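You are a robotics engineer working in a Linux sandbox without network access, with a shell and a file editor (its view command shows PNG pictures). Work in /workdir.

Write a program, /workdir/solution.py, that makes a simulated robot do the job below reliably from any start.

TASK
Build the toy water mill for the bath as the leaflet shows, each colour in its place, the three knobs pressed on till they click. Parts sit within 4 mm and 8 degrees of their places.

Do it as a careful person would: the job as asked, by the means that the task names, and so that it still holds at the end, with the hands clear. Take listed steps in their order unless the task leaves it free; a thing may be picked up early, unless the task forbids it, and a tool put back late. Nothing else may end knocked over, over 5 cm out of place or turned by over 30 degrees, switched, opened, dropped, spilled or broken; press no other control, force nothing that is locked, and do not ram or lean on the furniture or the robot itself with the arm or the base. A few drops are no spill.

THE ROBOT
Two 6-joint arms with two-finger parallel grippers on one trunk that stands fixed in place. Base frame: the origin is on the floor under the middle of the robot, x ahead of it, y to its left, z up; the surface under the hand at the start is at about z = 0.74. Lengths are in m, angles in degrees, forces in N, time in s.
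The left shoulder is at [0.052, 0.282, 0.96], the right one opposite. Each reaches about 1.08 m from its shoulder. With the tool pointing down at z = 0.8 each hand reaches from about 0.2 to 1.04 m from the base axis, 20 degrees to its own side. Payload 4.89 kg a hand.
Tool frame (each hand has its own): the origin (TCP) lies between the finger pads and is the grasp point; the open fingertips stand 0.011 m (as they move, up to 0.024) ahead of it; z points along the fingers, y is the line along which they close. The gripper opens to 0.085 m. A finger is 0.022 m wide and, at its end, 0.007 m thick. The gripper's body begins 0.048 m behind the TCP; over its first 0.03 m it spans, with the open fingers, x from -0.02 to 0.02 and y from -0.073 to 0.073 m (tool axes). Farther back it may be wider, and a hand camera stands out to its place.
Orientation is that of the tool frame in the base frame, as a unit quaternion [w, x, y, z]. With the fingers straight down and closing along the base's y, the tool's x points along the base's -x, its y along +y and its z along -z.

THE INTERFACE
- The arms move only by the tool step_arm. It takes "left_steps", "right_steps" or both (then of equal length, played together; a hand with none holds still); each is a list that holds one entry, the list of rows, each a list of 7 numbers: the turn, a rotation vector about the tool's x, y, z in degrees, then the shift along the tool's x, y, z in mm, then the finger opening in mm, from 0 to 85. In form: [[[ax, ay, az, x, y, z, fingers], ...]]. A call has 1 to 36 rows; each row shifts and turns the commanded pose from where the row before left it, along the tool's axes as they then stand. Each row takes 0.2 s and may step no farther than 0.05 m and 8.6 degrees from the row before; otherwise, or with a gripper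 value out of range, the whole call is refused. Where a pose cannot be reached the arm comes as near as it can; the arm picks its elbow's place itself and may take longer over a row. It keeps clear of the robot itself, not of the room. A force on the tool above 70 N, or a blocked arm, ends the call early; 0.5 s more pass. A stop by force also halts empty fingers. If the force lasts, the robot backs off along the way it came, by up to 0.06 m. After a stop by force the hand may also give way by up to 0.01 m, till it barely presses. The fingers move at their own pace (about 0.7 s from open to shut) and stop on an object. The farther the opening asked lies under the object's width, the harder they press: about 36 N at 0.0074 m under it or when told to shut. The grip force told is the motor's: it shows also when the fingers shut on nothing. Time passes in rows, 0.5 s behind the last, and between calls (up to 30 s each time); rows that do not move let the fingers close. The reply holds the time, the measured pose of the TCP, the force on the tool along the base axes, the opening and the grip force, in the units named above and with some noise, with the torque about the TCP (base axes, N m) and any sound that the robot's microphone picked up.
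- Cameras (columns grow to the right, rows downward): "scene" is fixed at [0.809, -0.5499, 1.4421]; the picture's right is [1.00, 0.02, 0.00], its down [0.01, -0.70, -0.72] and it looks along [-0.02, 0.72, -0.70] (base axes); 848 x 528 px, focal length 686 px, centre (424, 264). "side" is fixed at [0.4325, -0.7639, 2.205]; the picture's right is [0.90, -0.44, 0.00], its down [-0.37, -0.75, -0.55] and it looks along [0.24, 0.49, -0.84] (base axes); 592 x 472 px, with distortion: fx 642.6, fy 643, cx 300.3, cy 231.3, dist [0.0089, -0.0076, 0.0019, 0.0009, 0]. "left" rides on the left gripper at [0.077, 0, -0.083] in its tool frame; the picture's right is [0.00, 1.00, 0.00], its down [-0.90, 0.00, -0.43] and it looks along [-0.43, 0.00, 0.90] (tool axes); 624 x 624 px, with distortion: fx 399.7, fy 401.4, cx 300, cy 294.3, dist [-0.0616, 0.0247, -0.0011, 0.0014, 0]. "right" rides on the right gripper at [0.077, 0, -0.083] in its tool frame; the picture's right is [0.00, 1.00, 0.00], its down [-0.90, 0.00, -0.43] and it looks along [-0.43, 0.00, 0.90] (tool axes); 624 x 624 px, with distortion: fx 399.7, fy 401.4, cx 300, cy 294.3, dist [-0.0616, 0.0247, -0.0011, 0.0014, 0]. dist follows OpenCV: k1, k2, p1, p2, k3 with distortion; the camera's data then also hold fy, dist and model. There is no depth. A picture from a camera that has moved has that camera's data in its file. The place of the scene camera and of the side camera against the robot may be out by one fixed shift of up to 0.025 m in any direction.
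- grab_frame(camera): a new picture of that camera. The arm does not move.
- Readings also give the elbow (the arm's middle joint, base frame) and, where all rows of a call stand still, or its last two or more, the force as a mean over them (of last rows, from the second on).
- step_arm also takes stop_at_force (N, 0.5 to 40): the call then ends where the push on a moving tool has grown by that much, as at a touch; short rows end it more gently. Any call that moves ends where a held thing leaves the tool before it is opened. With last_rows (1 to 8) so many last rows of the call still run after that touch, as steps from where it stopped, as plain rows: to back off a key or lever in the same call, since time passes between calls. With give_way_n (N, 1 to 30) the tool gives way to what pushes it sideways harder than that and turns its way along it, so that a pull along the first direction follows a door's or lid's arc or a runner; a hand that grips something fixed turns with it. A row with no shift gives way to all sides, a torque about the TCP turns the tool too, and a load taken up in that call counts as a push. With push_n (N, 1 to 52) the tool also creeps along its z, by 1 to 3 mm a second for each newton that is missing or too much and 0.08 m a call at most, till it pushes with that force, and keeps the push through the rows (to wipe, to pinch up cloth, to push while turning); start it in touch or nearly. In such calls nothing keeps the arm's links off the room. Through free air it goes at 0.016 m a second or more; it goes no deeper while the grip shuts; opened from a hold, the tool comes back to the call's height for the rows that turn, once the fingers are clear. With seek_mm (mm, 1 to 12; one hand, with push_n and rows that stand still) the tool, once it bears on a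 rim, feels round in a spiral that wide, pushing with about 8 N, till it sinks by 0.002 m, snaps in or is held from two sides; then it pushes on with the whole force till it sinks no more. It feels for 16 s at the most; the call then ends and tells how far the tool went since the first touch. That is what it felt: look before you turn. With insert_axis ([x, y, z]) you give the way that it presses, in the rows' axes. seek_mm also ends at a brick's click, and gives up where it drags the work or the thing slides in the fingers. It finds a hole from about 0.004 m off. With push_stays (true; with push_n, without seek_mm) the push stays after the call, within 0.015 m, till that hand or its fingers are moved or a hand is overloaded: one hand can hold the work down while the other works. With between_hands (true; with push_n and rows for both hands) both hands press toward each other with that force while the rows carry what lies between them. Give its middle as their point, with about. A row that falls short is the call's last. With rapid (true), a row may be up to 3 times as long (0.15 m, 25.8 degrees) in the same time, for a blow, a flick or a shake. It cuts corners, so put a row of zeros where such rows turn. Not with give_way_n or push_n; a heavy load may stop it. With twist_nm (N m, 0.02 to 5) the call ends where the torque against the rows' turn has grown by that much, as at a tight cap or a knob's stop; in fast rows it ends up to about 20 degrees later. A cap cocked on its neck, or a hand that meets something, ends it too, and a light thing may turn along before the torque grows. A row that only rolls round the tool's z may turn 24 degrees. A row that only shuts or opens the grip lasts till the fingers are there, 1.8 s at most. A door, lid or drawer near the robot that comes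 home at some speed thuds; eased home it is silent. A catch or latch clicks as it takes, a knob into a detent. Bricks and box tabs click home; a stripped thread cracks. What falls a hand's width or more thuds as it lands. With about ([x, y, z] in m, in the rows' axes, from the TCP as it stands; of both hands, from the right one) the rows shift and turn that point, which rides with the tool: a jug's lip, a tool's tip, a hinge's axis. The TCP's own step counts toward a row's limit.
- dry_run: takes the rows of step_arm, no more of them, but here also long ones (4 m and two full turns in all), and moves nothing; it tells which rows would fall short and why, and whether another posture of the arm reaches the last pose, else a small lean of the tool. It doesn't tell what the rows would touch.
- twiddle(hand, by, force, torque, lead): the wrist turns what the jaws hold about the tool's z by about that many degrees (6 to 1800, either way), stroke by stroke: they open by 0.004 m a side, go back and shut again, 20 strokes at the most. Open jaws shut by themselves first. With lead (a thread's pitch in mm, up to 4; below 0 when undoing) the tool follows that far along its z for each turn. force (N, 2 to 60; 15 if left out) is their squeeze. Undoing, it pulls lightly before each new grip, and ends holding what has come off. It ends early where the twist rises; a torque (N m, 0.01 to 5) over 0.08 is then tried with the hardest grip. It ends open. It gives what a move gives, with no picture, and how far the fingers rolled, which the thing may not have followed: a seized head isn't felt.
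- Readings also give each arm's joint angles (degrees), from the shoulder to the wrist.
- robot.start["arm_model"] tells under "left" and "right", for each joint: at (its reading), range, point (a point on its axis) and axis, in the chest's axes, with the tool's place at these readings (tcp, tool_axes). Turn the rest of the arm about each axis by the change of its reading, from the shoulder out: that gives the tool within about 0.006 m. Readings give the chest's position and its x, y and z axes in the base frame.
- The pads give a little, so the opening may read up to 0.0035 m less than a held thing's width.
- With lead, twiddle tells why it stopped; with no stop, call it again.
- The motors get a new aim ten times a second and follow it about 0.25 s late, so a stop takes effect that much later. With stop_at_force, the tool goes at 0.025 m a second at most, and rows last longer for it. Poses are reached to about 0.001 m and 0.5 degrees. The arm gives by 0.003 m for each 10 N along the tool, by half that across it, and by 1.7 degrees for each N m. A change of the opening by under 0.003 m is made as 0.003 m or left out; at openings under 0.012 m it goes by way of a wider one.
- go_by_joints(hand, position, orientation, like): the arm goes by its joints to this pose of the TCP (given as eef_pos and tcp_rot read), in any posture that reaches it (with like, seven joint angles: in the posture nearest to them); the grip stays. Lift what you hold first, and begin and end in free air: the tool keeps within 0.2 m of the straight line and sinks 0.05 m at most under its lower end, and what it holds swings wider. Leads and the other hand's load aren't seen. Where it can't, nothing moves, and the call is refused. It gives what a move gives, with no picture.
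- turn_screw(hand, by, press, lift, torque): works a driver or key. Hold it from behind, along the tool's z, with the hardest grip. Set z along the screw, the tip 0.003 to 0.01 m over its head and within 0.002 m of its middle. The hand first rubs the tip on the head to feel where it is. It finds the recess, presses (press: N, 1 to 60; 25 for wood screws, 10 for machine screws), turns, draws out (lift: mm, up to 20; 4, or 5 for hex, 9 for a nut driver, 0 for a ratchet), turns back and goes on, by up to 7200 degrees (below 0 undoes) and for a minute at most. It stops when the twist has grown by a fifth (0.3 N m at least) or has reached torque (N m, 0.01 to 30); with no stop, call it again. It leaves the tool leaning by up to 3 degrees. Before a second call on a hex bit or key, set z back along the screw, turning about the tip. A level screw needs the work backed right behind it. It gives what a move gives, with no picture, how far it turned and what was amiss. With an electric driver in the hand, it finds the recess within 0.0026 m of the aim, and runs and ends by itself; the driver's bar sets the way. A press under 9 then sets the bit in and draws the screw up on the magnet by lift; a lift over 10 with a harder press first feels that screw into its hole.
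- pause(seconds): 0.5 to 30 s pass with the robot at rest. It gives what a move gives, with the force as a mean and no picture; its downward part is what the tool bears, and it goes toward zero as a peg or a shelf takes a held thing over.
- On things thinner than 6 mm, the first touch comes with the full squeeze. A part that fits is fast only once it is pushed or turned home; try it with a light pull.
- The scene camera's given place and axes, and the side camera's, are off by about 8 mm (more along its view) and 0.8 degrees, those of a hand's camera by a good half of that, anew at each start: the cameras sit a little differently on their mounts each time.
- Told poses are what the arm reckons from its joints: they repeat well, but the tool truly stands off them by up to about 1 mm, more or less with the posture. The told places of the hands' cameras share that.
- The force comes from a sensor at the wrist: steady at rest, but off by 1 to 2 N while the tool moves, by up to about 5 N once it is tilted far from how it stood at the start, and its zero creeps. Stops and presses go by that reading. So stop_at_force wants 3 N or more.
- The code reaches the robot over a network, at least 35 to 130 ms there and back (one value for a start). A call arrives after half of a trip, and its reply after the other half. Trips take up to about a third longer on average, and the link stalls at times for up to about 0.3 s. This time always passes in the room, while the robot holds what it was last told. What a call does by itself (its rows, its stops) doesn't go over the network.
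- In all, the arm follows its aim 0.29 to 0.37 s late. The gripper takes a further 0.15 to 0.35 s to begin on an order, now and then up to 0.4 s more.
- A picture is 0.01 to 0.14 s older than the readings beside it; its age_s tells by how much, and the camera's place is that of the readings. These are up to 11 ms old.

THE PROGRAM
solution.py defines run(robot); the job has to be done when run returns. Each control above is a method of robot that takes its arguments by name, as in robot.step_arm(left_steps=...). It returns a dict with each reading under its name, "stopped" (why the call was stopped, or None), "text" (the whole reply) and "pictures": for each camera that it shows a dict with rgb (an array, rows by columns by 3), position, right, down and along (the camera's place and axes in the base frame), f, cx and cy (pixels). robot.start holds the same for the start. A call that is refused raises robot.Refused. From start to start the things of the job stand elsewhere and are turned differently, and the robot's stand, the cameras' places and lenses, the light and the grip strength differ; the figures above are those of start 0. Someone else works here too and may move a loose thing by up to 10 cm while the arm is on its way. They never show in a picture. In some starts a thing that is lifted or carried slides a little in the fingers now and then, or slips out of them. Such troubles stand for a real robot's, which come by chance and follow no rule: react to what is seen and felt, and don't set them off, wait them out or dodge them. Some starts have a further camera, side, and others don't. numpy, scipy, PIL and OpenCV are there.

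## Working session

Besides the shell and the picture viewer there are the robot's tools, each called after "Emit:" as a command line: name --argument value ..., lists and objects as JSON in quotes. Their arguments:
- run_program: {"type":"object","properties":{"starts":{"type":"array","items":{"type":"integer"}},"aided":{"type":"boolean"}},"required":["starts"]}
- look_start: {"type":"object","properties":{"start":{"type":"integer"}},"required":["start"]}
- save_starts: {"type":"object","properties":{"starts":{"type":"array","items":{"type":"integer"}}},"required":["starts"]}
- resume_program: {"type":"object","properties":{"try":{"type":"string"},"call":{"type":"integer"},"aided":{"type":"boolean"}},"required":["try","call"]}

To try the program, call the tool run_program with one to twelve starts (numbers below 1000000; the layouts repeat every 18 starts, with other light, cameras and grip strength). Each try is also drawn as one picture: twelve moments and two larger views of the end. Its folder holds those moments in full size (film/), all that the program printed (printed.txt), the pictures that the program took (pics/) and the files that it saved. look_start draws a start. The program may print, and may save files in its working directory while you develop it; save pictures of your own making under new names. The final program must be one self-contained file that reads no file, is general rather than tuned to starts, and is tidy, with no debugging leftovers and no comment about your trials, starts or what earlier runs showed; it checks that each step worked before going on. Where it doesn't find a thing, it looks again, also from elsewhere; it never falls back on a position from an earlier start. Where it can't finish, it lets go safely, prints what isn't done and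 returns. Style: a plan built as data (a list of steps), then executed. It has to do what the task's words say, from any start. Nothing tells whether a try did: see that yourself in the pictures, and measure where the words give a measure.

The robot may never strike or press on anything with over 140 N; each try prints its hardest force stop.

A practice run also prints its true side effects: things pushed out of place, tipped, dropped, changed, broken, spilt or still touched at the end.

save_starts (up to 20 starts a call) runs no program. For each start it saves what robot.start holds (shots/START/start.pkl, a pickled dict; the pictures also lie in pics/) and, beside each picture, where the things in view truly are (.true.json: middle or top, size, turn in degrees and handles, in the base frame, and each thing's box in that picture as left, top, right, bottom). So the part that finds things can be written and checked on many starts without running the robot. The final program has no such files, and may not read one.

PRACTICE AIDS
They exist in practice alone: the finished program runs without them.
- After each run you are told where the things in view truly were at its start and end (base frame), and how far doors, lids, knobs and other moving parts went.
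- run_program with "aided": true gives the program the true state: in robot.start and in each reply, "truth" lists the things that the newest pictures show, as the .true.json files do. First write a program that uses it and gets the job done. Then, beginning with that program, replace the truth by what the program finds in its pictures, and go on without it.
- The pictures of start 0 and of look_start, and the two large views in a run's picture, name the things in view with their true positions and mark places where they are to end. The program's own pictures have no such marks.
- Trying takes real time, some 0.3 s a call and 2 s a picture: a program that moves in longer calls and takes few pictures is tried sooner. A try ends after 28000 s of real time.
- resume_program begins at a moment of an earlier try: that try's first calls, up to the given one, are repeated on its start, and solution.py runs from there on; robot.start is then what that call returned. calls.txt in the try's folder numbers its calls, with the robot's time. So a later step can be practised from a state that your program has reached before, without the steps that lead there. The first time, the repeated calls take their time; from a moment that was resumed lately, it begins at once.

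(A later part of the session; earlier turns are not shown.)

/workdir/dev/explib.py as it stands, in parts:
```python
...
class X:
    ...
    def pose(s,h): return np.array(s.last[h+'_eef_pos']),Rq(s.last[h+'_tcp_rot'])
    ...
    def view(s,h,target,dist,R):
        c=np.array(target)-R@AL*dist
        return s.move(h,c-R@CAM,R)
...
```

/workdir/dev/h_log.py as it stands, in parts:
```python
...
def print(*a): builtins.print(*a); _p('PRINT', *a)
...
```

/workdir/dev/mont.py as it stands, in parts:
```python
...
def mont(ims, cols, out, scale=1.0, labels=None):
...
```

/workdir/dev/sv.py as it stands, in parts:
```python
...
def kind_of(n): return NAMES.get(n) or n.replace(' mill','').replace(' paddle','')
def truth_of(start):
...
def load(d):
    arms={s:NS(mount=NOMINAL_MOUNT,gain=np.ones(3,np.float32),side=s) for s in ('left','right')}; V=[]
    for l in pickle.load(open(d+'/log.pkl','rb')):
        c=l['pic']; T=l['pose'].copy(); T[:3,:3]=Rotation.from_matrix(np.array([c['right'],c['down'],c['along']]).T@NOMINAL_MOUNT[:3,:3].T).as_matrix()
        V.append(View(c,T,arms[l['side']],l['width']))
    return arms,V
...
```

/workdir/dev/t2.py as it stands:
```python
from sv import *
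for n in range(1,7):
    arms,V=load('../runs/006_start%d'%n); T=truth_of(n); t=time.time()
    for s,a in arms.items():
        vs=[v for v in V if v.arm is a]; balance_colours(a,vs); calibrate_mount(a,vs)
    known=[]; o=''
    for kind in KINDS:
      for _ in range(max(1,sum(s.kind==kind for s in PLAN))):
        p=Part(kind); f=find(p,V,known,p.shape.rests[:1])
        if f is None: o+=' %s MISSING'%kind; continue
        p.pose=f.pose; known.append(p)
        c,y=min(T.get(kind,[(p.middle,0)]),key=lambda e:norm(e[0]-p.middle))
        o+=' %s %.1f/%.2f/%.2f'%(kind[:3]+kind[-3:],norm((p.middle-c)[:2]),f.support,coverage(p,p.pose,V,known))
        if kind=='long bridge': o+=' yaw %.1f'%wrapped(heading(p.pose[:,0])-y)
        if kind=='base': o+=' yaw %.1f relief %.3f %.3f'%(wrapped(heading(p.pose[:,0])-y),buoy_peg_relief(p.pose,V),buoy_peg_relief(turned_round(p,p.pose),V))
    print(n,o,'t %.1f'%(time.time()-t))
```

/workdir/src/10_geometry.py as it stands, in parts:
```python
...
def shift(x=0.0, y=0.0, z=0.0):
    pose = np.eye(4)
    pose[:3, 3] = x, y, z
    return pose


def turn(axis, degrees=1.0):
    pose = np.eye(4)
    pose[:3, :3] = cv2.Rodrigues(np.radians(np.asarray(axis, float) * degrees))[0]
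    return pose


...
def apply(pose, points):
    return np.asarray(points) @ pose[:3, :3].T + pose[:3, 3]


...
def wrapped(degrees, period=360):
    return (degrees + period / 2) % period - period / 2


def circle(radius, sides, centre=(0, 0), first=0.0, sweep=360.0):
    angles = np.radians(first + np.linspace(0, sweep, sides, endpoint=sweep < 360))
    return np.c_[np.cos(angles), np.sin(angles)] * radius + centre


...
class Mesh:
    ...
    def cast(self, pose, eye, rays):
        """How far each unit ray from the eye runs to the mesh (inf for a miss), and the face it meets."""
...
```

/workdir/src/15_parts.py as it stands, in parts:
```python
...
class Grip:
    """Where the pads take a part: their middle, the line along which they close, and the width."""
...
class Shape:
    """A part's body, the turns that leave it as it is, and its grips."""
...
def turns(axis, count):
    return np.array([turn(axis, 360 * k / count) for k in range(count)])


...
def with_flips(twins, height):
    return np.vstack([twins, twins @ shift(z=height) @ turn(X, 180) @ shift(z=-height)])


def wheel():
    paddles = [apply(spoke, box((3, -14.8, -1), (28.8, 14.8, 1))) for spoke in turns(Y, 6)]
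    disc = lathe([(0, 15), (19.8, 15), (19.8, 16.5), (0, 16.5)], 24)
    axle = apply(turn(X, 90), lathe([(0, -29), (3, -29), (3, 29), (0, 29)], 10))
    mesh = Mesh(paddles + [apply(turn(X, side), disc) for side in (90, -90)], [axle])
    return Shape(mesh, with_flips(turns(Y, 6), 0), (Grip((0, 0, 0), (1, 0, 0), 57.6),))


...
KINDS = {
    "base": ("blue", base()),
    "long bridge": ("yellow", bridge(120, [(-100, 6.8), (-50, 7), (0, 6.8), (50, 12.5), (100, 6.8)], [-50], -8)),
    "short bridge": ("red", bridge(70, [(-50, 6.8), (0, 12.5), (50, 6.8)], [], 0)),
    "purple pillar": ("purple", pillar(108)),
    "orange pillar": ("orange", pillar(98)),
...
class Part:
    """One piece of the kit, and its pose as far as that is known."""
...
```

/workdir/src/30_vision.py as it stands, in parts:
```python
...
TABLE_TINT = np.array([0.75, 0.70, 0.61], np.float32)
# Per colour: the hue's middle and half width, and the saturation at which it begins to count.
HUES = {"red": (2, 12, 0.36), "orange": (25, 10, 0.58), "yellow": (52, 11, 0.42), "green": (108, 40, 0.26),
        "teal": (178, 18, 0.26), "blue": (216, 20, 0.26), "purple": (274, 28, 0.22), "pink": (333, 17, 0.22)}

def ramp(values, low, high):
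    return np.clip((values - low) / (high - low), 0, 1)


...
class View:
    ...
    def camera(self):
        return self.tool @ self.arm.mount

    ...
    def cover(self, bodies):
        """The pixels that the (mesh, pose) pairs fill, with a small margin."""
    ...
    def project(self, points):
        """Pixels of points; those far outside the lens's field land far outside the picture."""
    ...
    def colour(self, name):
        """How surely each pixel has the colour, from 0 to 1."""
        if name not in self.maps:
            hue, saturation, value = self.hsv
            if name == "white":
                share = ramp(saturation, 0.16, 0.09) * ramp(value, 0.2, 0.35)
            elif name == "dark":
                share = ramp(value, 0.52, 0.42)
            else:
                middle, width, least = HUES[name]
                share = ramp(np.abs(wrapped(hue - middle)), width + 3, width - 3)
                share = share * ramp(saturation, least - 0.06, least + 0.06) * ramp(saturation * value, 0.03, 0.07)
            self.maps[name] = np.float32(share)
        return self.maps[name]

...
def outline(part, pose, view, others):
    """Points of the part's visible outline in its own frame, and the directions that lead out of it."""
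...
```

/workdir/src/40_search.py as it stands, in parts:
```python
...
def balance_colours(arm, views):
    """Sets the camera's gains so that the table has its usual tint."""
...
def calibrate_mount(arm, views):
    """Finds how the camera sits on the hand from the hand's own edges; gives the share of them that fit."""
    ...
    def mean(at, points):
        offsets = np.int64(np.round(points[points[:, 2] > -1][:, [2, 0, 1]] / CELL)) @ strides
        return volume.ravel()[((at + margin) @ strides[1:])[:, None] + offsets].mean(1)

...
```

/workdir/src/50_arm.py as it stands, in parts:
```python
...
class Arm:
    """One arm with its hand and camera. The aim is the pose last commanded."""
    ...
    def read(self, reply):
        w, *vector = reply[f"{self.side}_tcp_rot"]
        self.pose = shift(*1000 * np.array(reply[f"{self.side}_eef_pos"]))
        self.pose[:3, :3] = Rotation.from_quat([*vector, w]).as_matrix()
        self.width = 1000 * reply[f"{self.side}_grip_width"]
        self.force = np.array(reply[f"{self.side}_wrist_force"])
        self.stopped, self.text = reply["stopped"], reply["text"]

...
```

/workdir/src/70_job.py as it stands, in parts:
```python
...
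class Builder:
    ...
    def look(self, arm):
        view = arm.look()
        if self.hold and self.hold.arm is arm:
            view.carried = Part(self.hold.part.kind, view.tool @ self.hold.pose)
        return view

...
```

```bash
cd /workdir; tail -c 10200 runs/007_start1/out.txt | cut -c1-200; ls runs/007_start1
```

```text
 21.6 stopped in row 5 (left hand): TOUCH
      goal-pose [ 0.46  0.11 -5.26  0.01  0.02  0.06]
RELEASE  real 385
  #153 t346 l n1  [764.7 473.7 819.7] F [-0.4, 0.3, 0.1] w 29.7 
  #154 t349 l n10  [765.  473.6 886.2] F [-0.4, 0.6, 0.1] w 29.7 
      goal-pose [0.16 0.21 0.2  0.01 0.02 0.06]
PERFORM middle orange pillar real 389
TAKE orange pillar left cost 1.0 bite 12 real 390
  #155 t356 l n21  [763.4 474.2 882.4] F [-0.2, 0.5, -0.3] w 33.6 
      goal-pose [ 0.29  0.54  0.21  0.02 -0.21  0.29]
  #156 LOOK left pic 48
    fit orange pillar v1 91/91 cov 0.89 at [764.6 473.7 788.9] d [-0.67 -1.53 -0.09  0.03 -0.03 -0.98] sd [0.26 0.11 0.38] true-est [0.45 0.35 0.09] tilt 0 yaw -140.0
  #157 t360 l n5 6 [763.1 473.4 812.4] F [0.4, 0.5, 0.4] w 33.6 
      goal-pose [-0.09 -0.16 -0.23  0.08 -0.21  0.13]
  #158 LOOK left pic 49
    fit orange pillar v1 119/132 cov 0.86 at [765.1 474.1 789. ] d [ 0.59  0.48  0.05 -0.   -0.01 -0.13] sd [0.3  0.1  0.23] true-est [-0.14 -0.13  0.05] tilt 0 yaw -140.0
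  #159 t362 l n1  [763.1 473.4 812.5] F [0.1, 0.7, 0.5] w 21.6 
INSERT  real 399
  #160 t364 l n10  [763.1 473.2 930.8] F [-0.2, 0.4, -0.5] w 21.6 
      goal-pose [-0.09  0.04 -0.32  0.08 -0.21  0.13]
  #161 t368 l n17  [882.1 165.  930.4] F [-0.4, 0.5, -0.3] w 21.6 
      goal-pose [ 0.97  0.32  0.05  0.11 -0.21  0.29]
  #162 LOOK left pic 50
    fit orange pillar v1 68/98 cov 0.63 at [883.  163.2 907. ] d [-0.15  0.05  0.01  0.04 -0.21 -0.  ] sd [0.43 0.08 0.43] true-est [0.05 0.79 0.04] tilt 0 yaw 146.0
    fit base v1 230/234 cov 0.90 at [881.7 161.7 768. ] d [-2.52 -1.75 -0.02  0.01 -0.   -0.11] sd [0.11 0.19 0.33] true-est [ 0.32 -0.74  0.02] tilt 0 yaw -89.0
  #163 t373 l n6 6 [880.4 163.7 851.9] F [-0.2, 0.2, 0.0] w 21.3 
      goal-pose [ 0.42 -0.17  0.52  0.08  0.01  0.02]
  #164 LOOK left pic 51
    fit orange pillar v1 39/95 cov 0.45 at [880.9 162.4 827.6] d [-0.39  0.45 -0.82 -0.44  0.23 -0.02] sd [0.44 0.11 0.44] true-est [ 0.12 -0.35 -0.64] tilt 0 yaw 146.0
    fit base v2 406/409 cov 0.95 at [881.9 161.7 768. ] d [ 0.23 -0.01  0.02  0.02 -0.01 -0.02] sd [0.11 0.24 0.31] true-est [ 0.09 -0.73 -0.02] tilt 0 yaw -89.0
  #165 t375 l n4  [880.5 163.6 845.9] F [-0.6, 0.8, 0.5] w 21.3 
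      goal-pose [ 0.53 -0.09  0.56  0.09 -0.01 -0.  ]
  #166 t379 l n17 5 [880.4 163.2 828.1] F [0.4, -0.3, 4.4] w 21.3 
      goal-pose [ 0.63  0.31 -3.14  0.09 -0.01 -0.  ]
RELEASE  real 423
  #167 t381 l n1  [880.3 163.3 828. ] F [-0.5, 1.0, -0.8] w 29.7 
  #168 t384 l n10  [880.6 163.5 898.5] F [-0.5, 0.4, 0.1] w 29.7 
      goal-pose [0.43 0.01 0.15 0.09 0.   0.15]
  #169 LOOK left pic 52
    fit base v1 258/259 cov 0.93 at [881.5 161.9 768. ] d [-0.41  0.17  0.01  0.02 -0.   -0.03] sd [0.1  0.21 0.32] true-est [ 0.5  -0.9  -0.01] tilt 0 yaw -89.0
    fit orange pillar v1 32/71 cov 0.41 at [881.1 161.9 803.2] d [-0.35  0.04  0.19 -0.04 -0.12 -0.01] sd [0.34 0.55 0.84] true-est [-0.15  0.07 -0.2 ] tilt 0 yaw 146.0
PERFORM purple pillar real 428
TAKE purple pillar left cost 1.1 bite 12 real 429
  #170 t389 l n15  [886.  442.2 892.5] F [-0.4, 0.5, 0.2] w 33.6 
      goal-pose [ 0.21  0.1   0.11 -0.05 -0.37 -0.19]
  #171 LOOK left pic 53
    fit purple pillar v1 95/95 cov 0.76 at [887.8 442.3 794. ] d [-0.03 -0.25 -0.02  0.01 -0.   -0.73] sd [0.25 0.09 0.37] true-est [ 0.25 -0.34  0.02] tilt 0 yaw -60.0
  #172 t394 l n6 6 [885.6 442.  812.1] F [0.4, 0.4, 0.5] w 33.6 
      goal-pose [ 0.58  0.06  0.07 -0.01 -0.25 -0.01]
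  #173 LOOK left pic 54
    fit purple pillar v1 84/139 cov 0.68 at [888.1 442.3 793.9] d [ 0.33 -0.05 -0.09  0.03 -0.01 -0.18] sd [0.3  0.08 0.3 ] true-est [-0.09 -0.29  0.12] tilt 0 yaw -60.0
  #174 t395 l n1  [885.6 442.  812.3] F [0.0, 0.9, 0.6] w 22.1 
INSERT  real 438
  #175 t398 l n10  [885.7 442.  930.5] F [0.0, 0.3, -0.5] w 22.1 
      goal-pose [ 0.48  0.06 -0.25 -0.   -0.36 -0.01]
  #176 t403 l n21  [880.7  63.7 930.6] F [0.0, 0.7, 0.3] w 22.1 
      goal-pose [ 0.84  0.33 -0.38  0.1  -0.01  0.36]
  #177 LOOK left pic 55
    fit purple pillar v1 59/105 cov 0.65 at [881.7  61.2 912.6] d [-0.26 -0.35  0.25 -0.04 -0.25 -0.05] sd [0.44 0.13 0.51] true-est [ 0.33  0.82 -0.63] tilt 0 yaw -130.0
    fit base v1 202/202 cov 0.94 at [881.3 161.7 768. ] d [-0.17 -0.19 -0.    0.01  0.   -0.01] sd [0.14 0.2  0.38] true-est [ 0.67 -0.71  0.  ] tilt 0 yaw -89.0
  #178 t408 l n6 6 [880.5  64.6 852.3] F [0.1, 0.3, -0.3] w 22.1 
      goal-pose [ 1.2  -0.41 -0.33  0.13  0.24  0.41]
  #179 LOOK left pic 56
    fit purple pillar v1 59/106 cov 0.51 at [881.7  62.4 834. ] d [ 0.2   0.35 -0.28 -0.51  0.14  0.04] sd [0.45 0.14 0.53] true-est [ 0.32 -0.43 -0.04] tilt 0 yaw -130.0
    fit base v2 358/359 cov 0.95 at [881.4 161.6 768.1] d [ 0.1  -0.07  0.14 -0.01 -0.01  0.17] sd [0.16 0.21 0.32] true-est [ 0.58 -0.64 -0.14] tilt 0 yaw -89.0
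  #180 t410 l n4  [881.4  63.8 846.7] F [-0.2, 0.4, 0.4] w 22.1 
      goal-pose [ 0.68  0.34 -0.56 -0.01 -0.24  0.19]
  #181 t414 l n17 5 [881.3  64.3 826.4] F [-0.6, 0.2, 2.4] w 22.1 
      goal-pose [ 0.78 -0.16 -1.76 -0.01 -0.24  0.19]
RELEASE  real 462
  #182 t415 l n1  [881.1  64.3 825.2] F [-0.2, 0.3, 0.3] w 29.7 
  #183 t418 l n10  [880.8  64.3 908.7] F [-0.6, 0.3, -0.2] w 29.7 
      goal-pose [ 1.28 -0.16 -1.29 -0.01 -0.24  0.19]
  #184 LOOK left pic 57
    fit base v1 185/186 cov 1.00 at [881. 162. 768.] d [-0.45  0.38  0.04  0.01 -0.   -0.42] sd [0.14 0.22 0.37] true-est [ 0.03 -1.02 -0.04] tilt 0 yaw -89.0
    fit purple pillar v1 74/79 cov 0.55 at [881.4  62.6 808. ] d [-0.48  0.57 -0.05  0.84  0.48 -0.09] sd [0.28 0.47 0.84] true-est [ 0.63 -0.59  0.01] tilt 0 yaw -129.0
PERFORM long bridge real 466
TAKE long bridge left cost 2.8 bite 2 real 466
  #185 t422 l n14  [662.7 166.6 878.1] F [0.2, 0.6, -0.5] w 62.4 
      goal-pose [ 1.23 -0.58 -1.47  0.25 -0.07  0.04]
  #186 LOOK left pic 58
    fit long bridge v1 342/376 cov 0.92 at [665.3 158.  764.8] d [ 0.41 -0.09 -0.17  0.02  0.    0.08] sd [0.07 0.14 0.3 ] true-est [-0.27  0.02  0.17] tilt 0 yaw -83.0
  #187 t428 l n7 6 [664.1 166.9 763.4] F [0.0, 1.3, -0.5] w 62.4 
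      goal-pose [ 0.22 -0.97 -0.24  0.25 -0.07  0.12]
  #188 LOOK left pic 59
    fit long bridge v1 255/356 cov 0.83 at [665.3 157.6 765. ] d [ 0.01 -0.36  0.18  0.02 -0.    0.02] sd [0.05 0.09 0.18] true-est [-0.27  0.38 -0.01] tilt 0 yaw -83.0
  #189 t430 l n1  [664.1 166.9 763.5] F [0.1, 1.1, -0.3] w 50.1 
INSERT  real 475
  #190 t433 l n10  [664.3 166.9 881.4] F [-0.5, 0.6, -1.6] w 50.1 
      goal-pose [ 0.02 -0.97  0.34  0.25 -0.07  0.12]
  #191 t436 l n13  [880.6 172.1 904.6] F [-0.8, 0.5, -1.7] w 50.1 
      goal-pose [ 0.12 -0.88  0.85  0.17 -0.33 -0.15]
  #192 LOOK left pic 60
    fit long bridge v1 152/243 cov 0.86 at [880.7 162.8 906.1] d [-0.    0.02 -0.09  0.02 -0.09  0.04] sd [0.08 0.07 0.18] true-est [ 0.29  0.23 -0.13] tilt 0 yaw -89.0
    fit base v1 81/84 cov 0.67 at [881.4 162.3 768. ] d [ 0.43  0.28  0.02  0.   -0.    0.02] sd [0.23 0.54 0.38] true-est [-0.4  -1.3  -0.02] tilt 0 yaw -89.0
    fit orange pillar v1 13/13 cov 0.71 at [880.4 261.9 803.6] d [-0.02 -0.33 -0.    0.01 -0.    0.01] sd [0.18 0.21 0.2 ] true-est [-0.43 -0.87 -0.63] tilt 0 yaw -148.0
    fit orange pillar v1 0/8 cov 0.00 at [881.1 162.3 803.2] d [0. 0. 0. 0. 0. 0.] sd [1.  1.  0.2] true-est [-0.05 -0.33 -0.2 ] tilt 0 yaw 146.0
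    fit purple pillar v1 12/12 cov 0.55 at [881.7  62.8 808. ] d [-0.15 -0.03 -0.    0.   -0.02 -0.  ] sd [0.23 1.   0.2 ] true-est [ 0.32 -0.84  0.04] tilt 0 yaw -129.0
  #193 t438 l n4 6 [881.5 171.6 895. ] F [-0.7, 0.2, -1.4] w 50.1 
      goal-pose [-0.4  -0.24 -0.49  0.15 -0.23 -0.22]
  #194 LOOK left pic 61
    fit long bridge v1 158/242 cov 0.86 at [881.6 162.2 896.3] d [-0.01 -0.08 -0.19  0.02  0.05 -0.01] sd [0.08 0.07 0.2 ] true-est [ 0.39 -0.19  0.66] tilt 0 yaw -89.0
    fit base v2 170/176 cov 0.97 at [881.3 161.9 768. ] d [-0.09 -0.37  0.01  0.    0.    0.02] sd [0.23 0.39 0.37] true-est [-0.31 -0.92 -0.01] tilt 0 yaw -89.0
    fit orange pillar v2 24/24 cov 0.61 at [880.4 261.7 803.6] d [ 0.05  0.23 -0.   -0.01  0.    0.  ] sd [0.17 0.2  0.2 ] true-est [-0.36 -0.73 -0.61] tilt 0 yaw -148.0
    fit orange pillar v2 0/14 cov 0.00 at [881.  162.  803.2] d [0. 0. 0. 0. 0. 0.] sd [1.  1.  0.2] true-est [ 0.03  0.04 -0.2 ] tilt 0 yaw 146.0
    fit purple pillar v2 20/24 cov 0.65 at [881.8  62.4 808. ] d [ 0.13 -0.04 -0.    0.   -0.04 -0.  ] sd [0.19 0.99 0.2 ] true-est [ 0.24 -0.43  0.04] tilt 0 yaw -129.0
  #195 t440 l n4  [881.3 171.6 889. ] F [-0.6, 0.5, -1.1] w 50.1 
      goal-pose [-0.24 -0.46 -0.31  0.12 -0.29 -0.17]
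  #196 t447 l n28 5 [881.7 171.5 851.2] F [-1.0, 1.2, 1.9] w 50.1 
      goal-pose [-0.64 -0.36 -1.03 -0.04 -0.12 -0.17]
RELEASE  real 501
  #197 t448 l n1  [881.5 171.3 850. ] F [-0.8, 1.2, -0.4] w 58.5 
  #198 t451 l n10  [881.4 171.3 916.6] F [-0.6, 0.4, -0.9] w 58.5 
      goal-pose [-0.34 -0.16  0.6  -0.04 -0.12 -0.17]
  #199 LOOK left pic 62
    fit base v1 258/262 cov 0.92 at [881.4 162.2 768. ] d [ 0.06  0.25 -0.05  0.03  0.01  0.04] sd [0.09 0.21 0.35] true-est [-0.38 -1.17  0.05] tilt 0 yaw -89.0
    fit long bridge v1 276/314 cov 0.87 at [881.5 162.3 853.1] d [0.33 0.35 0.18 0.18 0.03 0.01] sd [0.06 0.21 0.44] true-est [-0.53 -0.28 -0.13] tilt 0 yaw -89.0
PERFORM pink wheel real 506
PRINT pink wheel: the pink wheel can't be grasped where it lies
PERFORM pink wheel real 510
PRINT pink wheel: the pink wheel can't be grasped where it lies
PERFORM pink wheel real 513
PRINT pink wheel: the pink wheel can't be grasped where it lies
PERFORM pink wheel real 517
PRINT pink wheel: the pink wheel can't be grasped where it lies
PERFORM pink wheel real 521
PRINT pink wheel: the pink wheel can't be grasped where it lies
PERFORM pink wheel real 525
PRINT pink wheel: the pink wheel can't be grasped where it lies
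  #200 t480 l n23  [ 521.4  500.7 1040.6] F [-0.6, 0.5, -0.2] w 58.5 
      goal-pose [-1.4  -0.7  -0.6   0.11 -0.23  0.11]
  #201 t482 r n6  [ 520.5 -480.2 1040.3] F [0.1, 0.0, 0.4] w 85.1 
      goal-pose [-0.5   0.2  -0.3  -0.23 -0.23 -0.34]
PRINT Not done: pink wheel, spinner, small funnel, red knob, left green pillar, middle green pillar, short bridge, left white knob, middle white knob, large funnel, sieve
calls.txt
film
film.png
log.pkl
out.txt
pics
printed.txt
solution.py
```

```bash
cd /workdir; ls runs/007_start1/pics | head -5; ls runs/007_start1/pics | wc -l; cat dev/sv.py dev/lib.py dev/mont.py dev/build.py; P=$(ls runs/007_start1/pics/*.png); python3 - <<'E'
import glob
f=sorted(glob.glob('/workdir/runs/007_start1/pics/*.png')); print(f[:6],len(f))
E
```

```text
000_left.json
000_left.png
000_right.json
000_right.png
000_scene.json
134
from lib import *
import pickle,json,time,sys
from types import SimpleNamespace as NS
from mont import mont
NAMES={'water mill base':'base','long mill bridge':'long bridge','short mill bridge':'short bridge','mill spinner':'spinner','mill sieve':'sieve','toy buoy':'buoy'}
def kind_of(n): return NAMES.get(n) or n.replace(' mill','').replace(' paddle','')
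def truth_of(start):
    T={}
    for f in ('scene','side','left','right'):
        try: th=json.load(open('../shots/%d/pics/000_%s.true.json'%(start%18,f)))['things']
        except FileNotFoundError: continue
        for t in th:
            k=kind_of(t['name']); e=(np.array(t['centre'])*1000,t['yaw'])
            if all(norm(e[0]-o[0])>5 for o in T.get(k,[])): T.setdefault(k,[]).append(e)
    return T
def load(d):
    arms={s:NS(mount=NOMINAL_MOUNT,gain=np.ones(3,np.float32),side=s) for s in ('left','right')}; V=[]
    for l in pickle.load(open(d+'/log.pkl','rb')):
        c=l['pic']; T=l['pose'].copy(); T[:3,:3]=Rotation.from_matrix(np.array([c['right'],c['down'],c['along']]).T@NOMINAL_MOUNT[:3,:3].T).as_matrix()
        V.append(View(c,T,arms[l['side']],l['width']))
    return arms,V
if __name__=='__main__':
  for n in map(int,sys.argv[1:]):
    arms,V=load('../runs/006_start%d'%n); T=truth_of(n); t=time.time()
    for s,a in arms.items():
        vs=[v for v in V if v.arm is a]; balance_colours(a,vs); calibrate_mount(a,vs); print(n,s,a.gain,step_between(NOMINAL_MOUNT,a.mount))
    print('t %.1f'%(time.time()-t)); known=[]
    for kind in KINDS:
      for _ in range(max(1,sum(s.kind==kind for s in PLAN))):
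        p=Part(kind); t=time.time(); G=guesses(p,V,known,p.shape.rests[:1]); t1=time.time()
        F=[fit_part(p,g,V,known,ON_TABLE,(6,4,2.5)) for _,g in G[:3]]
        p.pose=F[0].pose; known.append(p)
        e=min((p.middle-c for c,y in T.get(kind,[(p.middle,0)])),key=norm)[:2]
        print('%-14s'%kind,e,' | '.join('%.2f %.2f %d'%(s,f.support,f.count) for (s,_),f in zip(G,F)),'t %.1f %.1f'%(t1-t,time.time()-t1))
    for it in range(3):
        for s,a in arms.items(): calibrate_mount(a,[v for v in V if v.arm is a],known)
        for p in known: p.pose=fit_part(p,p.pose,V,known,ON_TABLE,(2.5,)).pose
        print([step_between(NOMINAL_MOUNT,a.mount) for a in arms.values()])
import glob, os
_D=os.path.dirname(os.path.abspath(__file__))
for _f in sorted(glob.glob(_D+'/../src/*.py')): exec(compile(open(_f).read(),_f,'exec'),globals())
np.set_printoptions(precision=2,suppress=True,linewidth=200)
import sys, cv2, numpy as np
def mont(ims, cols, out, scale=1.0, labels=None):
    ims=[cv2.imread(i) if isinstance(i,str) else i for i in ims]
    ims=[cv2.resize(i,None,fx=scale,fy=scale,interpolation=cv2.INTER_CUBIC if scale>1 else cv2.INTER_AREA) for i in ims]
    h=max(i.shape[0] for i in ims); w=max(i.shape[1] for i in ims)
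    rows=(len(ims)+cols-1)//cols
    M=np.zeros((rows*h,cols*w,3),np.uint8)
    for k,i in enumerate(ims):
        r,c=divmod(k,cols); M[r*h:r*h+i.shape[0],c*w:c*w+i.shape[1]]=i
        if labels: cv2.putText(M,str(labels[k]),(c*w+4,r*h+16),0,0.5,(255,0,255),1,cv2.LINE_AA)
    cv2.imwrite(out,M)
if __name__=='__main__':
    import os
    fs=sys.argv[4:]
    mont(fs,int(sys.argv[1]),sys.argv[3],float(sys.argv[2]),[os.path.basename(f) for f in fs])
"""python3 dev/build.py [harness.py]: joins src/*.py (and a harness) into solution.py"""
import glob, sys, os
os.chdir('/workdir')
s=''.join(open(f).read() for f in sorted(glob.glob('src/*.py')))
for f in sys.argv[1:]: s+='\n\n'+open(f).read()
compile(s,'solution.py','exec'); open('solution.py','w').write(s); print(s.count('\n'),'lines')
['/workdir/runs/007_start1/pics/000_left.png', '/workdir/runs/007_start1/pics/000_right.png', '/workdir/runs/007_start1/pics/000_scene.png', '/workdir/runs/007_start1/pics/000_side.png', '/workdir/runs/007_start1/pics/004_left.png', '/workdir/runs/007_start1/pics/006_left.png'] 67
```

```bash
cd /workdir; cat > dev/rp.py <<'E'
# replay helper: views of a logged run
from sv import *
class Run:
    def __init__(s,name):
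        s.dir='/workdir/runs/'+[d for d in sorted(os.listdir('/workdir/runs')) if d.startswith(name)][0]
        s.start,s.log=pickle.load(open(s.dir+'/log.pkl','rb'))
        s.arms={k:Arm(NS(start=s.start),k) for k in ('left','right')}; s.V=[]; s.T=[]; s.at=[]
        for i,(kind,k,r) in enumerate(s.log):
            if kind=='step':
                for a in s.arms.values(): a.read(r)
            elif kind=='grab':
                c=k['camera']; a=s.arms[c]; p=dict(r['pictures'][c]); p['rgb']=cv2.imdecode(p['rgb'],1)
                a.robot=NS(grab_frame=lambda camera,p=p:{'pictures':{camera:p}}); s.V.append(a.look()); s.T.append(r['truth']); s.at.append(i+1)
    def calib(s,groups=((0,1,2,3),(4,5,6))):
        for g in groups:
            vs=[s.V[i] for i in g]; balance_colours(vs[0].arm,vs); q=calibrate_mount(vs[0].arm,vs)
        return s
    def parts(s,i):
        o=[]
        for t in s.T[i] or []:
            k=kind_of(t['name'])
            if k in KINDS:
                p=Part(k); R=turn(Z,t['yaw']); p.pose=shift(*np.array(t['centre'])*1000)@R@shift(*-p.mesh.middle); p.tilt=t['tilt']; o.append(p)
        return o
    def img(s,i): return np.ascontiguousarray(s.V[i].rgb[...,::-1])
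def draw(img,view,part,pose,others=(),col=(255,0,255),scale=1):
    pts,_=outline(part,pose,view,others)
    for u,v in view.project(apply(pose,pts)): cv2.circle(img,(int(((u+.5)*scale-.5)*16),int(((v+.5)*scale-.5)*16)),14,col,-1,cv2.LINE_AA,4)
    return img
E
cd dev; python3 - <<'E'
from rp import *
R=Run('007').calib()
ids=[37,38,39,49,50,51]
mont([R.img(i)[150:560,100:500] for i in ids],3,'../view/a.png',1.2,ids)
E
```

```text
(no output)
```

View /workdir/view/a.png

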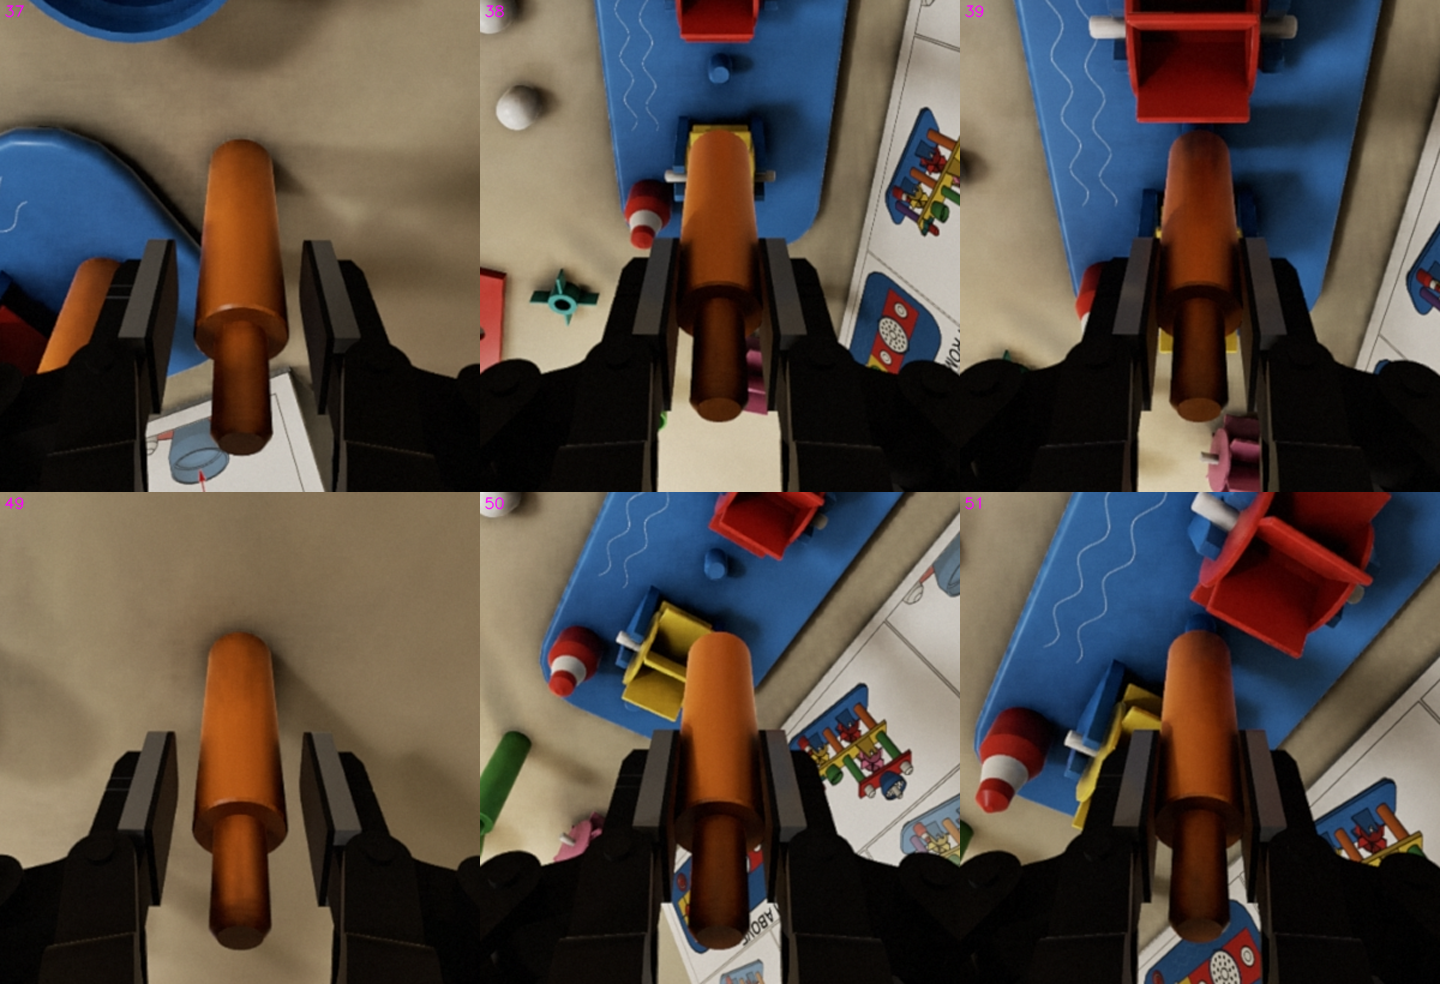

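```bash
cd /workdir/dev; cat > c1.py <<'E'
from rp import *
import collections
R=Run(sys.argv[1]).calib()
H=collections.defaultdict(list)
for i,v in enumerate(R.V):
    ps=R.parts(i)
    rays=v.rays(); eye=v.camera[:3,3]
    D=[p.mesh.cast(p.pose,eye,rays) for p in ps]
    if not ps: continue
    hand=v.cover(v.hand)[1::4,1::4].ravel()
    dep=np.array([d[0] for d in D]); own=dep.argmin(0); hit=np.isfinite(dep.min(0))
    hsv=np.stack([c[1::4,1::4].ravel() for c in v.hsv],1)
    for k,p in enumerate(ps):
        m=(own==k)&hit&~hand&p.mesh.coloured[D[k][1]]
        m=cv2.erode(m.reshape(156,156).astype(np.uint8),np.ones((3,3))).ravel()>0
        if m.any(): H[p.colour].append(np.c_[hsv[m],v.colour(p.colour)[1::4,1::4].ravel()[m]])
for c,l in H.items():
    a=np.vstack(l); mid=HUES.get(c,(0,))[0]; a[:,0]=wrapped(a[:,0]-mid)+mid
    print(c,len(a),'share %.2f'%a[:,3].mean(),HUES.get(c))
    for lo,hi in ((0,.1),(.1,.2),(.2,.35),(.35,.6),(.6,2)):
        b=a[(a[:,2]>=lo)&(a[:,2]<hi)]
        if len(b)>20: print('   v',lo,hi,'%.2f'%(len(b)/len(a)),'h',np.percentile(b[:,0],[3,15,50,85,97]).round(),'s',np.percentile(b[:,1],[3,15,50,85]),'%.2f'%b[:,3].mean())
E
python3 c1.py 007
```

```text
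blue 138252 share 0.99 (216, 20, 0.26)
   v 0 0.1 0.02 h [219. 226. 232. 235. 277.] s [0.4  0.79 0.92 0.96] 0.58
   v 0.1 0.2 0.04 h [213. 215. 223. 230. 233.] s [0.66 0.77 0.91 0.95] 0.98
   v 0.2 0.35 0.11 h [213. 214. 215. 218. 221.] s [0.63 0.68 0.72 0.91] 1.00
   v 0.35 0.6 0.23 h [214. 215. 215. 216. 217.] s [0.66 0.7  0.73 0.81] 1.00
   v 0.6 2 0.60 h [214. 214. 215. 216. 216.] s [0.58 0.66 0.71 0.74] 1.00
green 5648 share 0.99 (108, 40, 0.26)
   v 0 0.1 0.02 h [ 93. 112. 117. 119. 182.] s [0.39 0.76 0.87 0.94] 0.49
   v 0.1 0.2 0.05 h [ 96. 111. 114. 116. 118.] s [0.68 0.76 0.84 0.89] 1.00
   v 0.2 0.35 0.21 h [ 96. 101. 108. 114. 117.] s [0.5  0.58 0.63 0.7 ] 1.00
   v 0.35 0.6 0.51 h [ 97. 103. 109. 114. 117.] s [0.47 0.53 0.55 0.59] 1.00
   v 0.6 2 0.21 h [ 96. 101. 108. 112. 114.] s [0.39 0.45 0.49 0.53] 1.00
purple 5275 share 0.85 (274, 28, 0.22)
   v 0 0.1 0.12 h [261. 272. 284. 300. 336.] s [0.27 0.49 0.65 0.74] 0.18
   v 0.1 0.2 0.15 h [268. 277. 292. 305. 350.] s [0.15 0.38 0.47 0.62] 0.70
   v 0.2 0.35 0.15 h [266. 270. 278. 288. 327.] s [0.3  0.43 0.5  0.56] 0.92
   v 0.35 0.6 0.47 h [264. 268. 272. 275. 278.] s [0.43 0.48 0.5  0.53] 1.00
   v 0.6 2 0.12 h [264. 266. 267. 270. 274.] s [0.43 0.48 0.51 0.52] 1.00
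red 23148 share 0.95 (2, 12, 0.36)
   v 0 0.1 0.07 h [-10.  -3.  -0.   2.   6.] s [0.7  0.84 0.93 0.98] 0.44
   v 0.1 0.2 0.08 h [-5. -0.  1.  3.  6.] s [0.81 0.89 0.96 0.98] 0.99
   v 0.2 0.35 0.21 h [-1.  0.  1.  3.  6.] s [0.82 0.9  0.95 0.97] 0.99
   v 0.35 0.6 0.33 h [1. 2. 4. 5. 7.] s [0.77 0.85 0.91 0.95] 1.00
   v 0.6 2 0.31 h [-8.  3.  5.  5.  6.] s [0.29 0.76 0.8  0.83] 0.97
yellow 42906 share 0.89 (52, 11, 0.42)
   v 0 0.1 0.01 h [16. 20. 23. 28. 32.] s [0.78 0.85 0.93 0.98] 0.00
   v 0.1 0.2 0.02 h [27. 32. 36. 40. 41.] s [0.79 0.84 0.94 0.98] 0.08
   v 0.2 0.35 0.07 h [34. 37. 40. 42. 44.] s [0.77 0.88 0.94 0.96] 0.35
   v 0.35 0.6 0.21 h [40. 42. 43. 45. 46.] s [0.72 0.8  0.86 0.91] 0.85
   v 0.6 2 0.70 h [44. 47. 51. 54. 54.] s [0.48 0.65 0.71 0.78] 0.99
pink 1322 share 0.92 (333, 17, 0.22)
   v 0 0.1 0.02 h [351. 353. 356. 359. 360.] s [0.71 0.74 0.8  0.9 ] 0.03
   v 0.1 0.2 0.06 h [345. 348. 351. 354. 357.] s [0.57 0.62 0.75 0.85] 0.39
   v 0.2 0.35 0.09 h [338. 340. 343. 348. 351.] s [0.49 0.6  0.68 0.74] 0.93
   v 0.35 0.6 0.29 h [338. 339. 341. 345. 350.] s [0.42 0.49 0.56 0.62] 0.97
   v 0.6 2 0.54 h [332. 335. 339. 343. 347.] s [0.35 0.39 0.43 0.49] 0.98
teal 889 share 0.84 (178, 18, 0.26)
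   v 0 0.1 0.12 h [145. 151. 161. 170. 174.] s [0.59 0.71 0.85 0.94] 0.25
   v 0.1 0.2 0.27 h [152. 158. 163. 174. 179.] s [0.53 0.63 0.73 0.86] 0.72
   v 0.2 0.35 0.22 h [165. 171. 175. 177. 179.] s [0.56 0.64 0.7  0.76] 0.99
   v 0.35 0.6 0.11 h [175. 177. 179. 181. 182.] s [0.39 0.52 0.61 0.67] 1.00
   v 0.6 2 0.28 h [179. 180. 181. 184. 185.] s [0.33 0.35 0.57 0.64] 1.00
white 1654 share 0.92 None
   v 0.1 0.2 0.02 h [-170. -159.   38.  123.  164.] s [0.02 0.03 0.08 0.19] 0.00
   v 0.2 0.35 0.03 h [-150.   31.   37.   57.  138.] s [0.   0.01 0.05 0.15] 0.45
   v 0.35 0.6 0.20 h [-152.  -89.   32.   40.   75.] s [0.   0.01 0.03 0.12] 0.87
   v 0.6 2 0.73 h [-161. -143.  -62.   32.   82.] s [0.   0.01 0.01 0.03] 1.00
orange 22228 share 0.85 (25, 10, 0.58)
   v 0 0.1 0.04 h [ 2.  4.  7.  9. 13.] s [0.81 0.88 0.94 0.98] 0.01
   v 0.1 0.2 0.07 h [ 4.  8. 12. 17. 23.] s [0.67 0.87 0.94 0.97] 0.26
   v 0.2 0.35 0.15 h [ 9. 15. 20. 22. 23.] s [0.71 0.86 0.92 0.95] 0.84
   v 0.35 0.6 0.28 h [15. 19. 22. 24. 25.] s [0.68 0.83 0.9  0.93] 0.96
   v 0.6 2 0.46 h [20. 24. 26. 29. 32.] s [0.58 0.74 0.82 0.87] 0.96
```

```bash
cd /workdir/dev; cat > c2.py <<'E'
from rp import *
import collections
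def gather(V,PS):
    H=collections.defaultdict(list)
    for v,ps in zip(V,PS):
        if not ps: continue
        rays=v.rays(); eye=v.camera[:3,3]
        D=[p.mesh.cast(p.pose,eye,rays) for p in ps]
        hand=v.cover(v.hand)[1::4,1::4].ravel()
        dep=np.array([d[0] for d in D]); own=dep.argmin(0); hit=np.isfinite(dep.min(0))
        hsv=np.stack([c[1::4,1::4].ravel() for c in v.hsv],1)
        for k,p in enumerate(ps):
            m=(own==k)&hit&~hand&p.mesh.coloured[D[k][1]]
            m=cv2.erode(m.reshape(156,156).astype(np.uint8),np.ones((3,3))).ravel()>0
            if m.any(): H[p.colour].append(hsv[m])
        g=eye+rays*((740-eye[2])/rays[:,2])[:,None]; b=[p for p in ps if p.kind=='base']
        m=~hit&~hand&(g[:,0]>620)&(g[:,0]<(b[0].pose[0,3]+60 if b else 900))&(rays[:,2]<0)
        m=cv2.erode(m.reshape(156,156).astype(np.uint8),np.ones((5,5))).ravel()>0
        H['table'].append(hsv[m])
        m=cv2.erode(hand.reshape(156,156).astype(np.uint8),np.ones((5,5))).ravel()>0
        H['hand'].append(hsv[m])
    return {k:np.vstack(l) for k,l in H.items()}
ALL={}
R=Run('007').calib(); ALL[7]=gather(R.V,[R.parts(i) for i in range(len(R.V))])
for n in range(2,7):
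    arms,V=load('../runs/006_start%d'%n); T=truth_of(n); ps=[]
    for s,a in arms.items():
        vs=[v for v in V if v.arm is a]; balance_colours(a,vs); calibrate_mount(a,vs)
    for k,l in T.items():
        if k in KINDS:
            for c,y in l: p=Part(k); p.pose=shift(*c)@turn(Z,y)@shift(*-p.mesh.middle); ps.append(p)
    ALL[n]=gather(V,[ps]*len(V))
pickle.dump(ALL,open('/tmp/hsv.pkl','wb'))
for c in ('table','hand','orange','yellow','red'):
  for n,H in ALL.items():
    a=H[c].copy(); a[:,0]=wrapped(a[:,0]); o=''
    for lo,hi in ((0,.1),(.1,.2),(.2,.35),(.35,.6),(.6,2)):
        b=a[(a[:,2]>=lo)&(a[:,2]<hi)]
        o+=' | h%3.0f %3.0f s%.2f %.2f'%(*np.percentile(b[:,0],[10,90]),*np.percentile(b[:,1],[10,95 if c in('table','hand') else 50])) if len(b)>10 else ' |'+' '*20
    print('%-6s'%c,n,o)
E
python3 c2.py
```

```text
table  7  | h 16  36 s0.50 0.89 | h  3  37 s0.29 0.96 | h 30  37 s0.26 0.70 | h 34  39 s0.21 0.34 | h 36  44 s0.12 0.25
table  2  |                     | h 30  39 s0.25 0.55 | h 30  39 s0.27 0.65 | h 32  40 s0.24 0.39 | h 36  40 s0.15 0.26
table  3  |                     |                     | h 28  35 s0.35 0.65 | h 30  37 s0.25 0.40 | h 35  40 s0.13 0.28
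table  4  |                     |                     | h 30  39 s0.30 0.84 | h 35  40 s0.23 0.32 | h 36  41 s0.15 0.25
table  5  |                     |                     | h 29  37 s0.35 0.73 | h 34  39 s0.25 0.35 | h 34  41 s0.13 0.26
table  6  |                     |                     | h 21  36 s0.29 0.86 | h 34  38 s0.27 0.37 | h 36  40 s0.14 0.29
hand   7  | h  2  44 s0.21 0.65 | h 17  38 s0.16 0.68 | h-125  41 s0.06 0.76 | h-144  41 s0.05 0.74 | h-140  48 s0.02 0.66
hand   2  | h 14  46 s0.15 0.59 | h 19  39 s0.12 0.35 | h 18  39 s0.08 0.38 | h -8  39 s0.04 0.55 | h 28  40 s0.04 0.27
hand   3  | h 16  33 s0.29 0.70 | h 21  32 s0.22 0.46 | h  8  34 s0.10 0.59 | h-145  36 s0.05 0.66 | h-127  38 s0.02 0.30
hand   4  | h 18  45 s0.14 0.59 | h 20  40 s0.09 0.36 | h  4  39 s0.07 0.53 | h-115  39 s0.03 0.60 | h -8  41 s0.02 0.27
hand   5  | h 18  41 s0.23 0.66 | h 24  38 s0.17 0.44 | h 22  37 s0.10 0.51 | h-143  38 s0.03 0.66 | h-127  40 s0.02 0.28
hand   6  | h 18  35 s0.26 0.67 | h 20  33 s0.21 0.50 | h-39  36 s0.11 0.65 | h  1  37 s0.07 0.65 | h 21  40 s0.03 0.29
orange 7  | h  4  10 s0.86 0.94 | h  8  18 s0.83 0.94 | h 14  22 s0.84 0.92 | h 18  24 s0.80 0.90 | h 24  30 s0.70 0.82
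orange 2  |                     |                     |                     | h 23  24 s0.82 0.87 | h 25  33 s0.73 0.79
orange 3  |                     |                     |                     | h 23  24 s0.85 0.89 | h 25  31 s0.76 0.81
orange 4  |                     |                     |                     | h 23  24 s0.85 0.89 | h 25  30 s0.77 0.81
orange 5  |                     |                     | h 14  19 s0.95 0.97 | h 23  24 s0.88 0.92 | h 25  29 s0.78 0.82
orange 6  |                     |                     |                     | h 22  24 s0.87 0.91 | h 25  30 s0.77 0.80
yellow 7  | h 19  29 s0.83 0.93 | h 31  40 s0.82 0.94 | h 36  43 s0.85 0.94 | h 42  45 s0.78 0.86 | h 46  54 s0.62 0.71
yellow 2  |                     | h 34  42 s0.91 0.96 | h 40  44 s0.88 0.92 | h 41  46 s0.73 0.84 | h 48  52 s0.59 0.63
yellow 3  | h 19  27 s0.92 0.98 | h 29  36 s0.96 0.98 | h 37  41 s0.92 0.95 | h 41  45 s0.80 0.89 | h 47  54 s0.63 0.65
yellow 4  | h 25  33 s0.94 0.96 | h 34  41 s0.92 0.95 | h 40  44 s0.89 0.93 | h 42  46 s0.72 0.85 | h 47  53 s0.63 0.66
yellow 5  | h 21  30 s0.91 0.96 | h 31  38 s0.94 0.98 | h 36  43 s0.84 0.94 | h 42  45 s0.75 0.88 | h 47  53 s0.64 0.67
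yellow 6  |                     | h 32  38 s0.91 0.97 | h 38  42 s0.89 0.94 | h 40  45 s0.78 0.86 | h 47  53 s0.62 0.65
red    7  | h -5   3 s0.81 0.93 | h -1   4 s0.86 0.96 | h -0   4 s0.88 0.95 | h  2   6 s0.83 0.91 | h  2   5 s0.74 0.80
red    2  |                     | h -1   1 s0.91 0.96 | h  0   3 s0.80 0.93 | h  3   7 s0.77 0.85 | h  5   6 s0.75 0.77
red    3  |                     | h -0   1 s0.96 0.98 | h  1   3 s0.92 0.96 | h  2   6 s0.83 0.91 | h  5   5 s0.77 0.79
red    4  |                     |                     | h  1   3 s0.91 0.95 | h  2   6 s0.79 0.89 | h  4   5 s0.77 0.78
red    5  | h -1   1 s0.92 0.96 | h -0   2 s0.93 0.97 | h  0   4 s0.92 0.96 | h  2   7 s0.81 0.89 | h  4   5 s0.79 0.80
red    6  |                     | h  0   2 s0.95 0.97 | h  1   4 s0.89 0.94 | h  4   7 s0.79 0.86 | h  5   6 s0.76 0.77
```

```bash
cd /workdir; python3 - <<'E'
import re
s=open('src/30_vision.py').read()
a=s.index('# Per colour: the hue'); b=s.index('def ramp')
s=s[:a]+'''# Per colour: its hue and the saturation at which it begins to count, in light and in deep shade; its hues' range.
HUES = {"red": ((4, 0.36), (-2, 0.86), 11), "orange": ((27, 0.55), (3, 0.9), 9), "yellow": ((52, 0.4), (20, 0.95), 10),
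        "green": ((108, 0.26), (118, 0.4), 36), "teal": ((181, 0.26), (156, 0.4), 18),
        "blue": ((214, 0.26), (230, 0.4), 20), "purple": ((268, 0.22), (294, 0.22), 28),
        "pink": ((333, 0.22), (353, 0.4), 16)}


'''+s[b:]
s=s.replace('''                middle, width, least = HUES[name]
''','''                (light, shade, width), dimness = HUES[name], np.exp(-4 * value)
                middle, least = (a + (b - a) * dimness for a, b in zip(light, shade))
''')
open('src/30_vision.py','w').write(s)
s=open('src/15_parts.py').read()
s=s.replace('''    return Shape(mesh, with_flips(turns(Y, 6), 0), (Grip((0, 0, 0), (1, 0, 0), 57.6),))
''','''    grips = Grip((0, 0, 0), (1, 0, 0), 57.6), Grip((0, 0, 0), (0, 1, 0), 58), Grip((0, 0, 14), (0, 1, 0), 33)
    return Shape(mesh, with_flips(turns(Y, 6), 0), grips)
''')
open('src/15_parts.py','w').write(s)
E
cd dev; sed -i 's/mid=HUES.get(c,(0,))\[0\]/mid=HUES.get(c,((0,),))[0][0]/' c1.py; python3 c1.py 007 | grep share; python3 t2.py 1 2 3 4 5 6 2>&1 | tail -30 | cut -c1-250
```

```text
blue 138252 share 0.99 ((214, 0.26), (230, 0.4), 20)
green 5648 share 0.99 ((108, 0.26), (118, 0.4), 36)
purple 5275 share 0.86 ((268, 0.22), (294, 0.22), 28)
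red 23148 share 0.95 ((4, 0.36), (-2, 0.86), 11)
yellow 42906 share 0.99 ((52, 0.4), (20, 0.95), 10)
pink 1322 share 0.98 ((333, 0.22), (353, 0.4), 16)
teal 889 share 0.93 ((181, 0.26), (156, 0.4), 18)
white 1654 share 0.92 None
orange 22228 share 0.95 ((27, 0.55), (3, 0.9), 9)
1  basase 0.9/0.95/0.98 yaw 0.1 relief 0.055 0.019 londge 0.1/0.93/0.96 yaw -0.3 shodge 0.7/0.99/0.96 purlar 0.8/1.00/0.75 oralar 0.6/1.00/0.89 oralar 0.5/0.99/0.84 grelar 0.2/0.99/0.92 grelar 0.7/0.99/0.93 redeel 0.3/0.99/0.97 yeleel 1.1/0.98/0.97 p
2  basase 1.5/0.92/0.98 yaw 179.9 relief 0.011 0.053 londge 0.6/0.93/0.91 yaw -0.4 shodge 1.3/0.90/0.97 purlar 0.6/0.89/0.58 oralar 0.6/0.82/0.77 oralar 0.6/0.76/0.77 grelar 1.2/0.87/0.94 grelar 0.3/1.00/0.89 redeel 1.2/0.95/0.87 yeleel 1.4/0.95/0.95
3  basase 1.1/0.97/0.96 yaw 179.9 relief 0.010 0.063 londge 0.7/0.89/0.97 yaw -0.0 shodge 0.4/0.99/0.96 purlar 1.4/0.93/0.70 oralar 0.5/0.98/0.82 oralar 0.9/0.97/0.82 grelar 0.5/0.82/0.92 grelar 1.1/0.99/0.91 redeel 0.8/0.91/0.91 yeleel 0.5/0.97/0.98
4  basase 0.2/0.97/0.98 yaw -179.3 relief 0.015 0.064 londge 0.3/0.94/0.96 yaw 0.3 shodge 0.5/0.99/0.97 purlar 0.6/0.94/0.71 oralar 0.5/0.95/0.84 oralar 0.7/1.00/0.80 grelar 0.4/0.99/0.92 grelar 0.5/1.00/0.94 redeel 0.5/0.96/0.94 yeleel 0.6/0.99/0.97
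5  basase 0.8/0.89/0.96 yaw -0.5 relief 0.059 0.011 londge 1.3/0.83/0.90 yaw 0.3 shodge 0.4/0.84/0.96 purlar 0.8/0.99/0.73 oralar 1.5/0.96/0.89 oralar 1.6/0.76/0.82 grelar 1.0/1.00/0.94 grelar 1.1/0.82/0.94 redeel 1.3/0.82/0.89 yeleel 1.4/0.98/0.94 p
6  basase 0.8/0.92/0.97 yaw 179.5 relief 0.009 0.062 londge 0.8/0.75/0.95 yaw -0.4 shodge 0.7/0.91/0.93 purlar 0.6/0.77/0.57 oralar 1.1/0.99/0.88 oralar 0.6/0.90/0.80 grelar 0.1/0.91/0.92 grelar 0.3/1.00/0.94 redeel 0.9/0.98/0.90 yeleel 1.0/0.99/0.98
```

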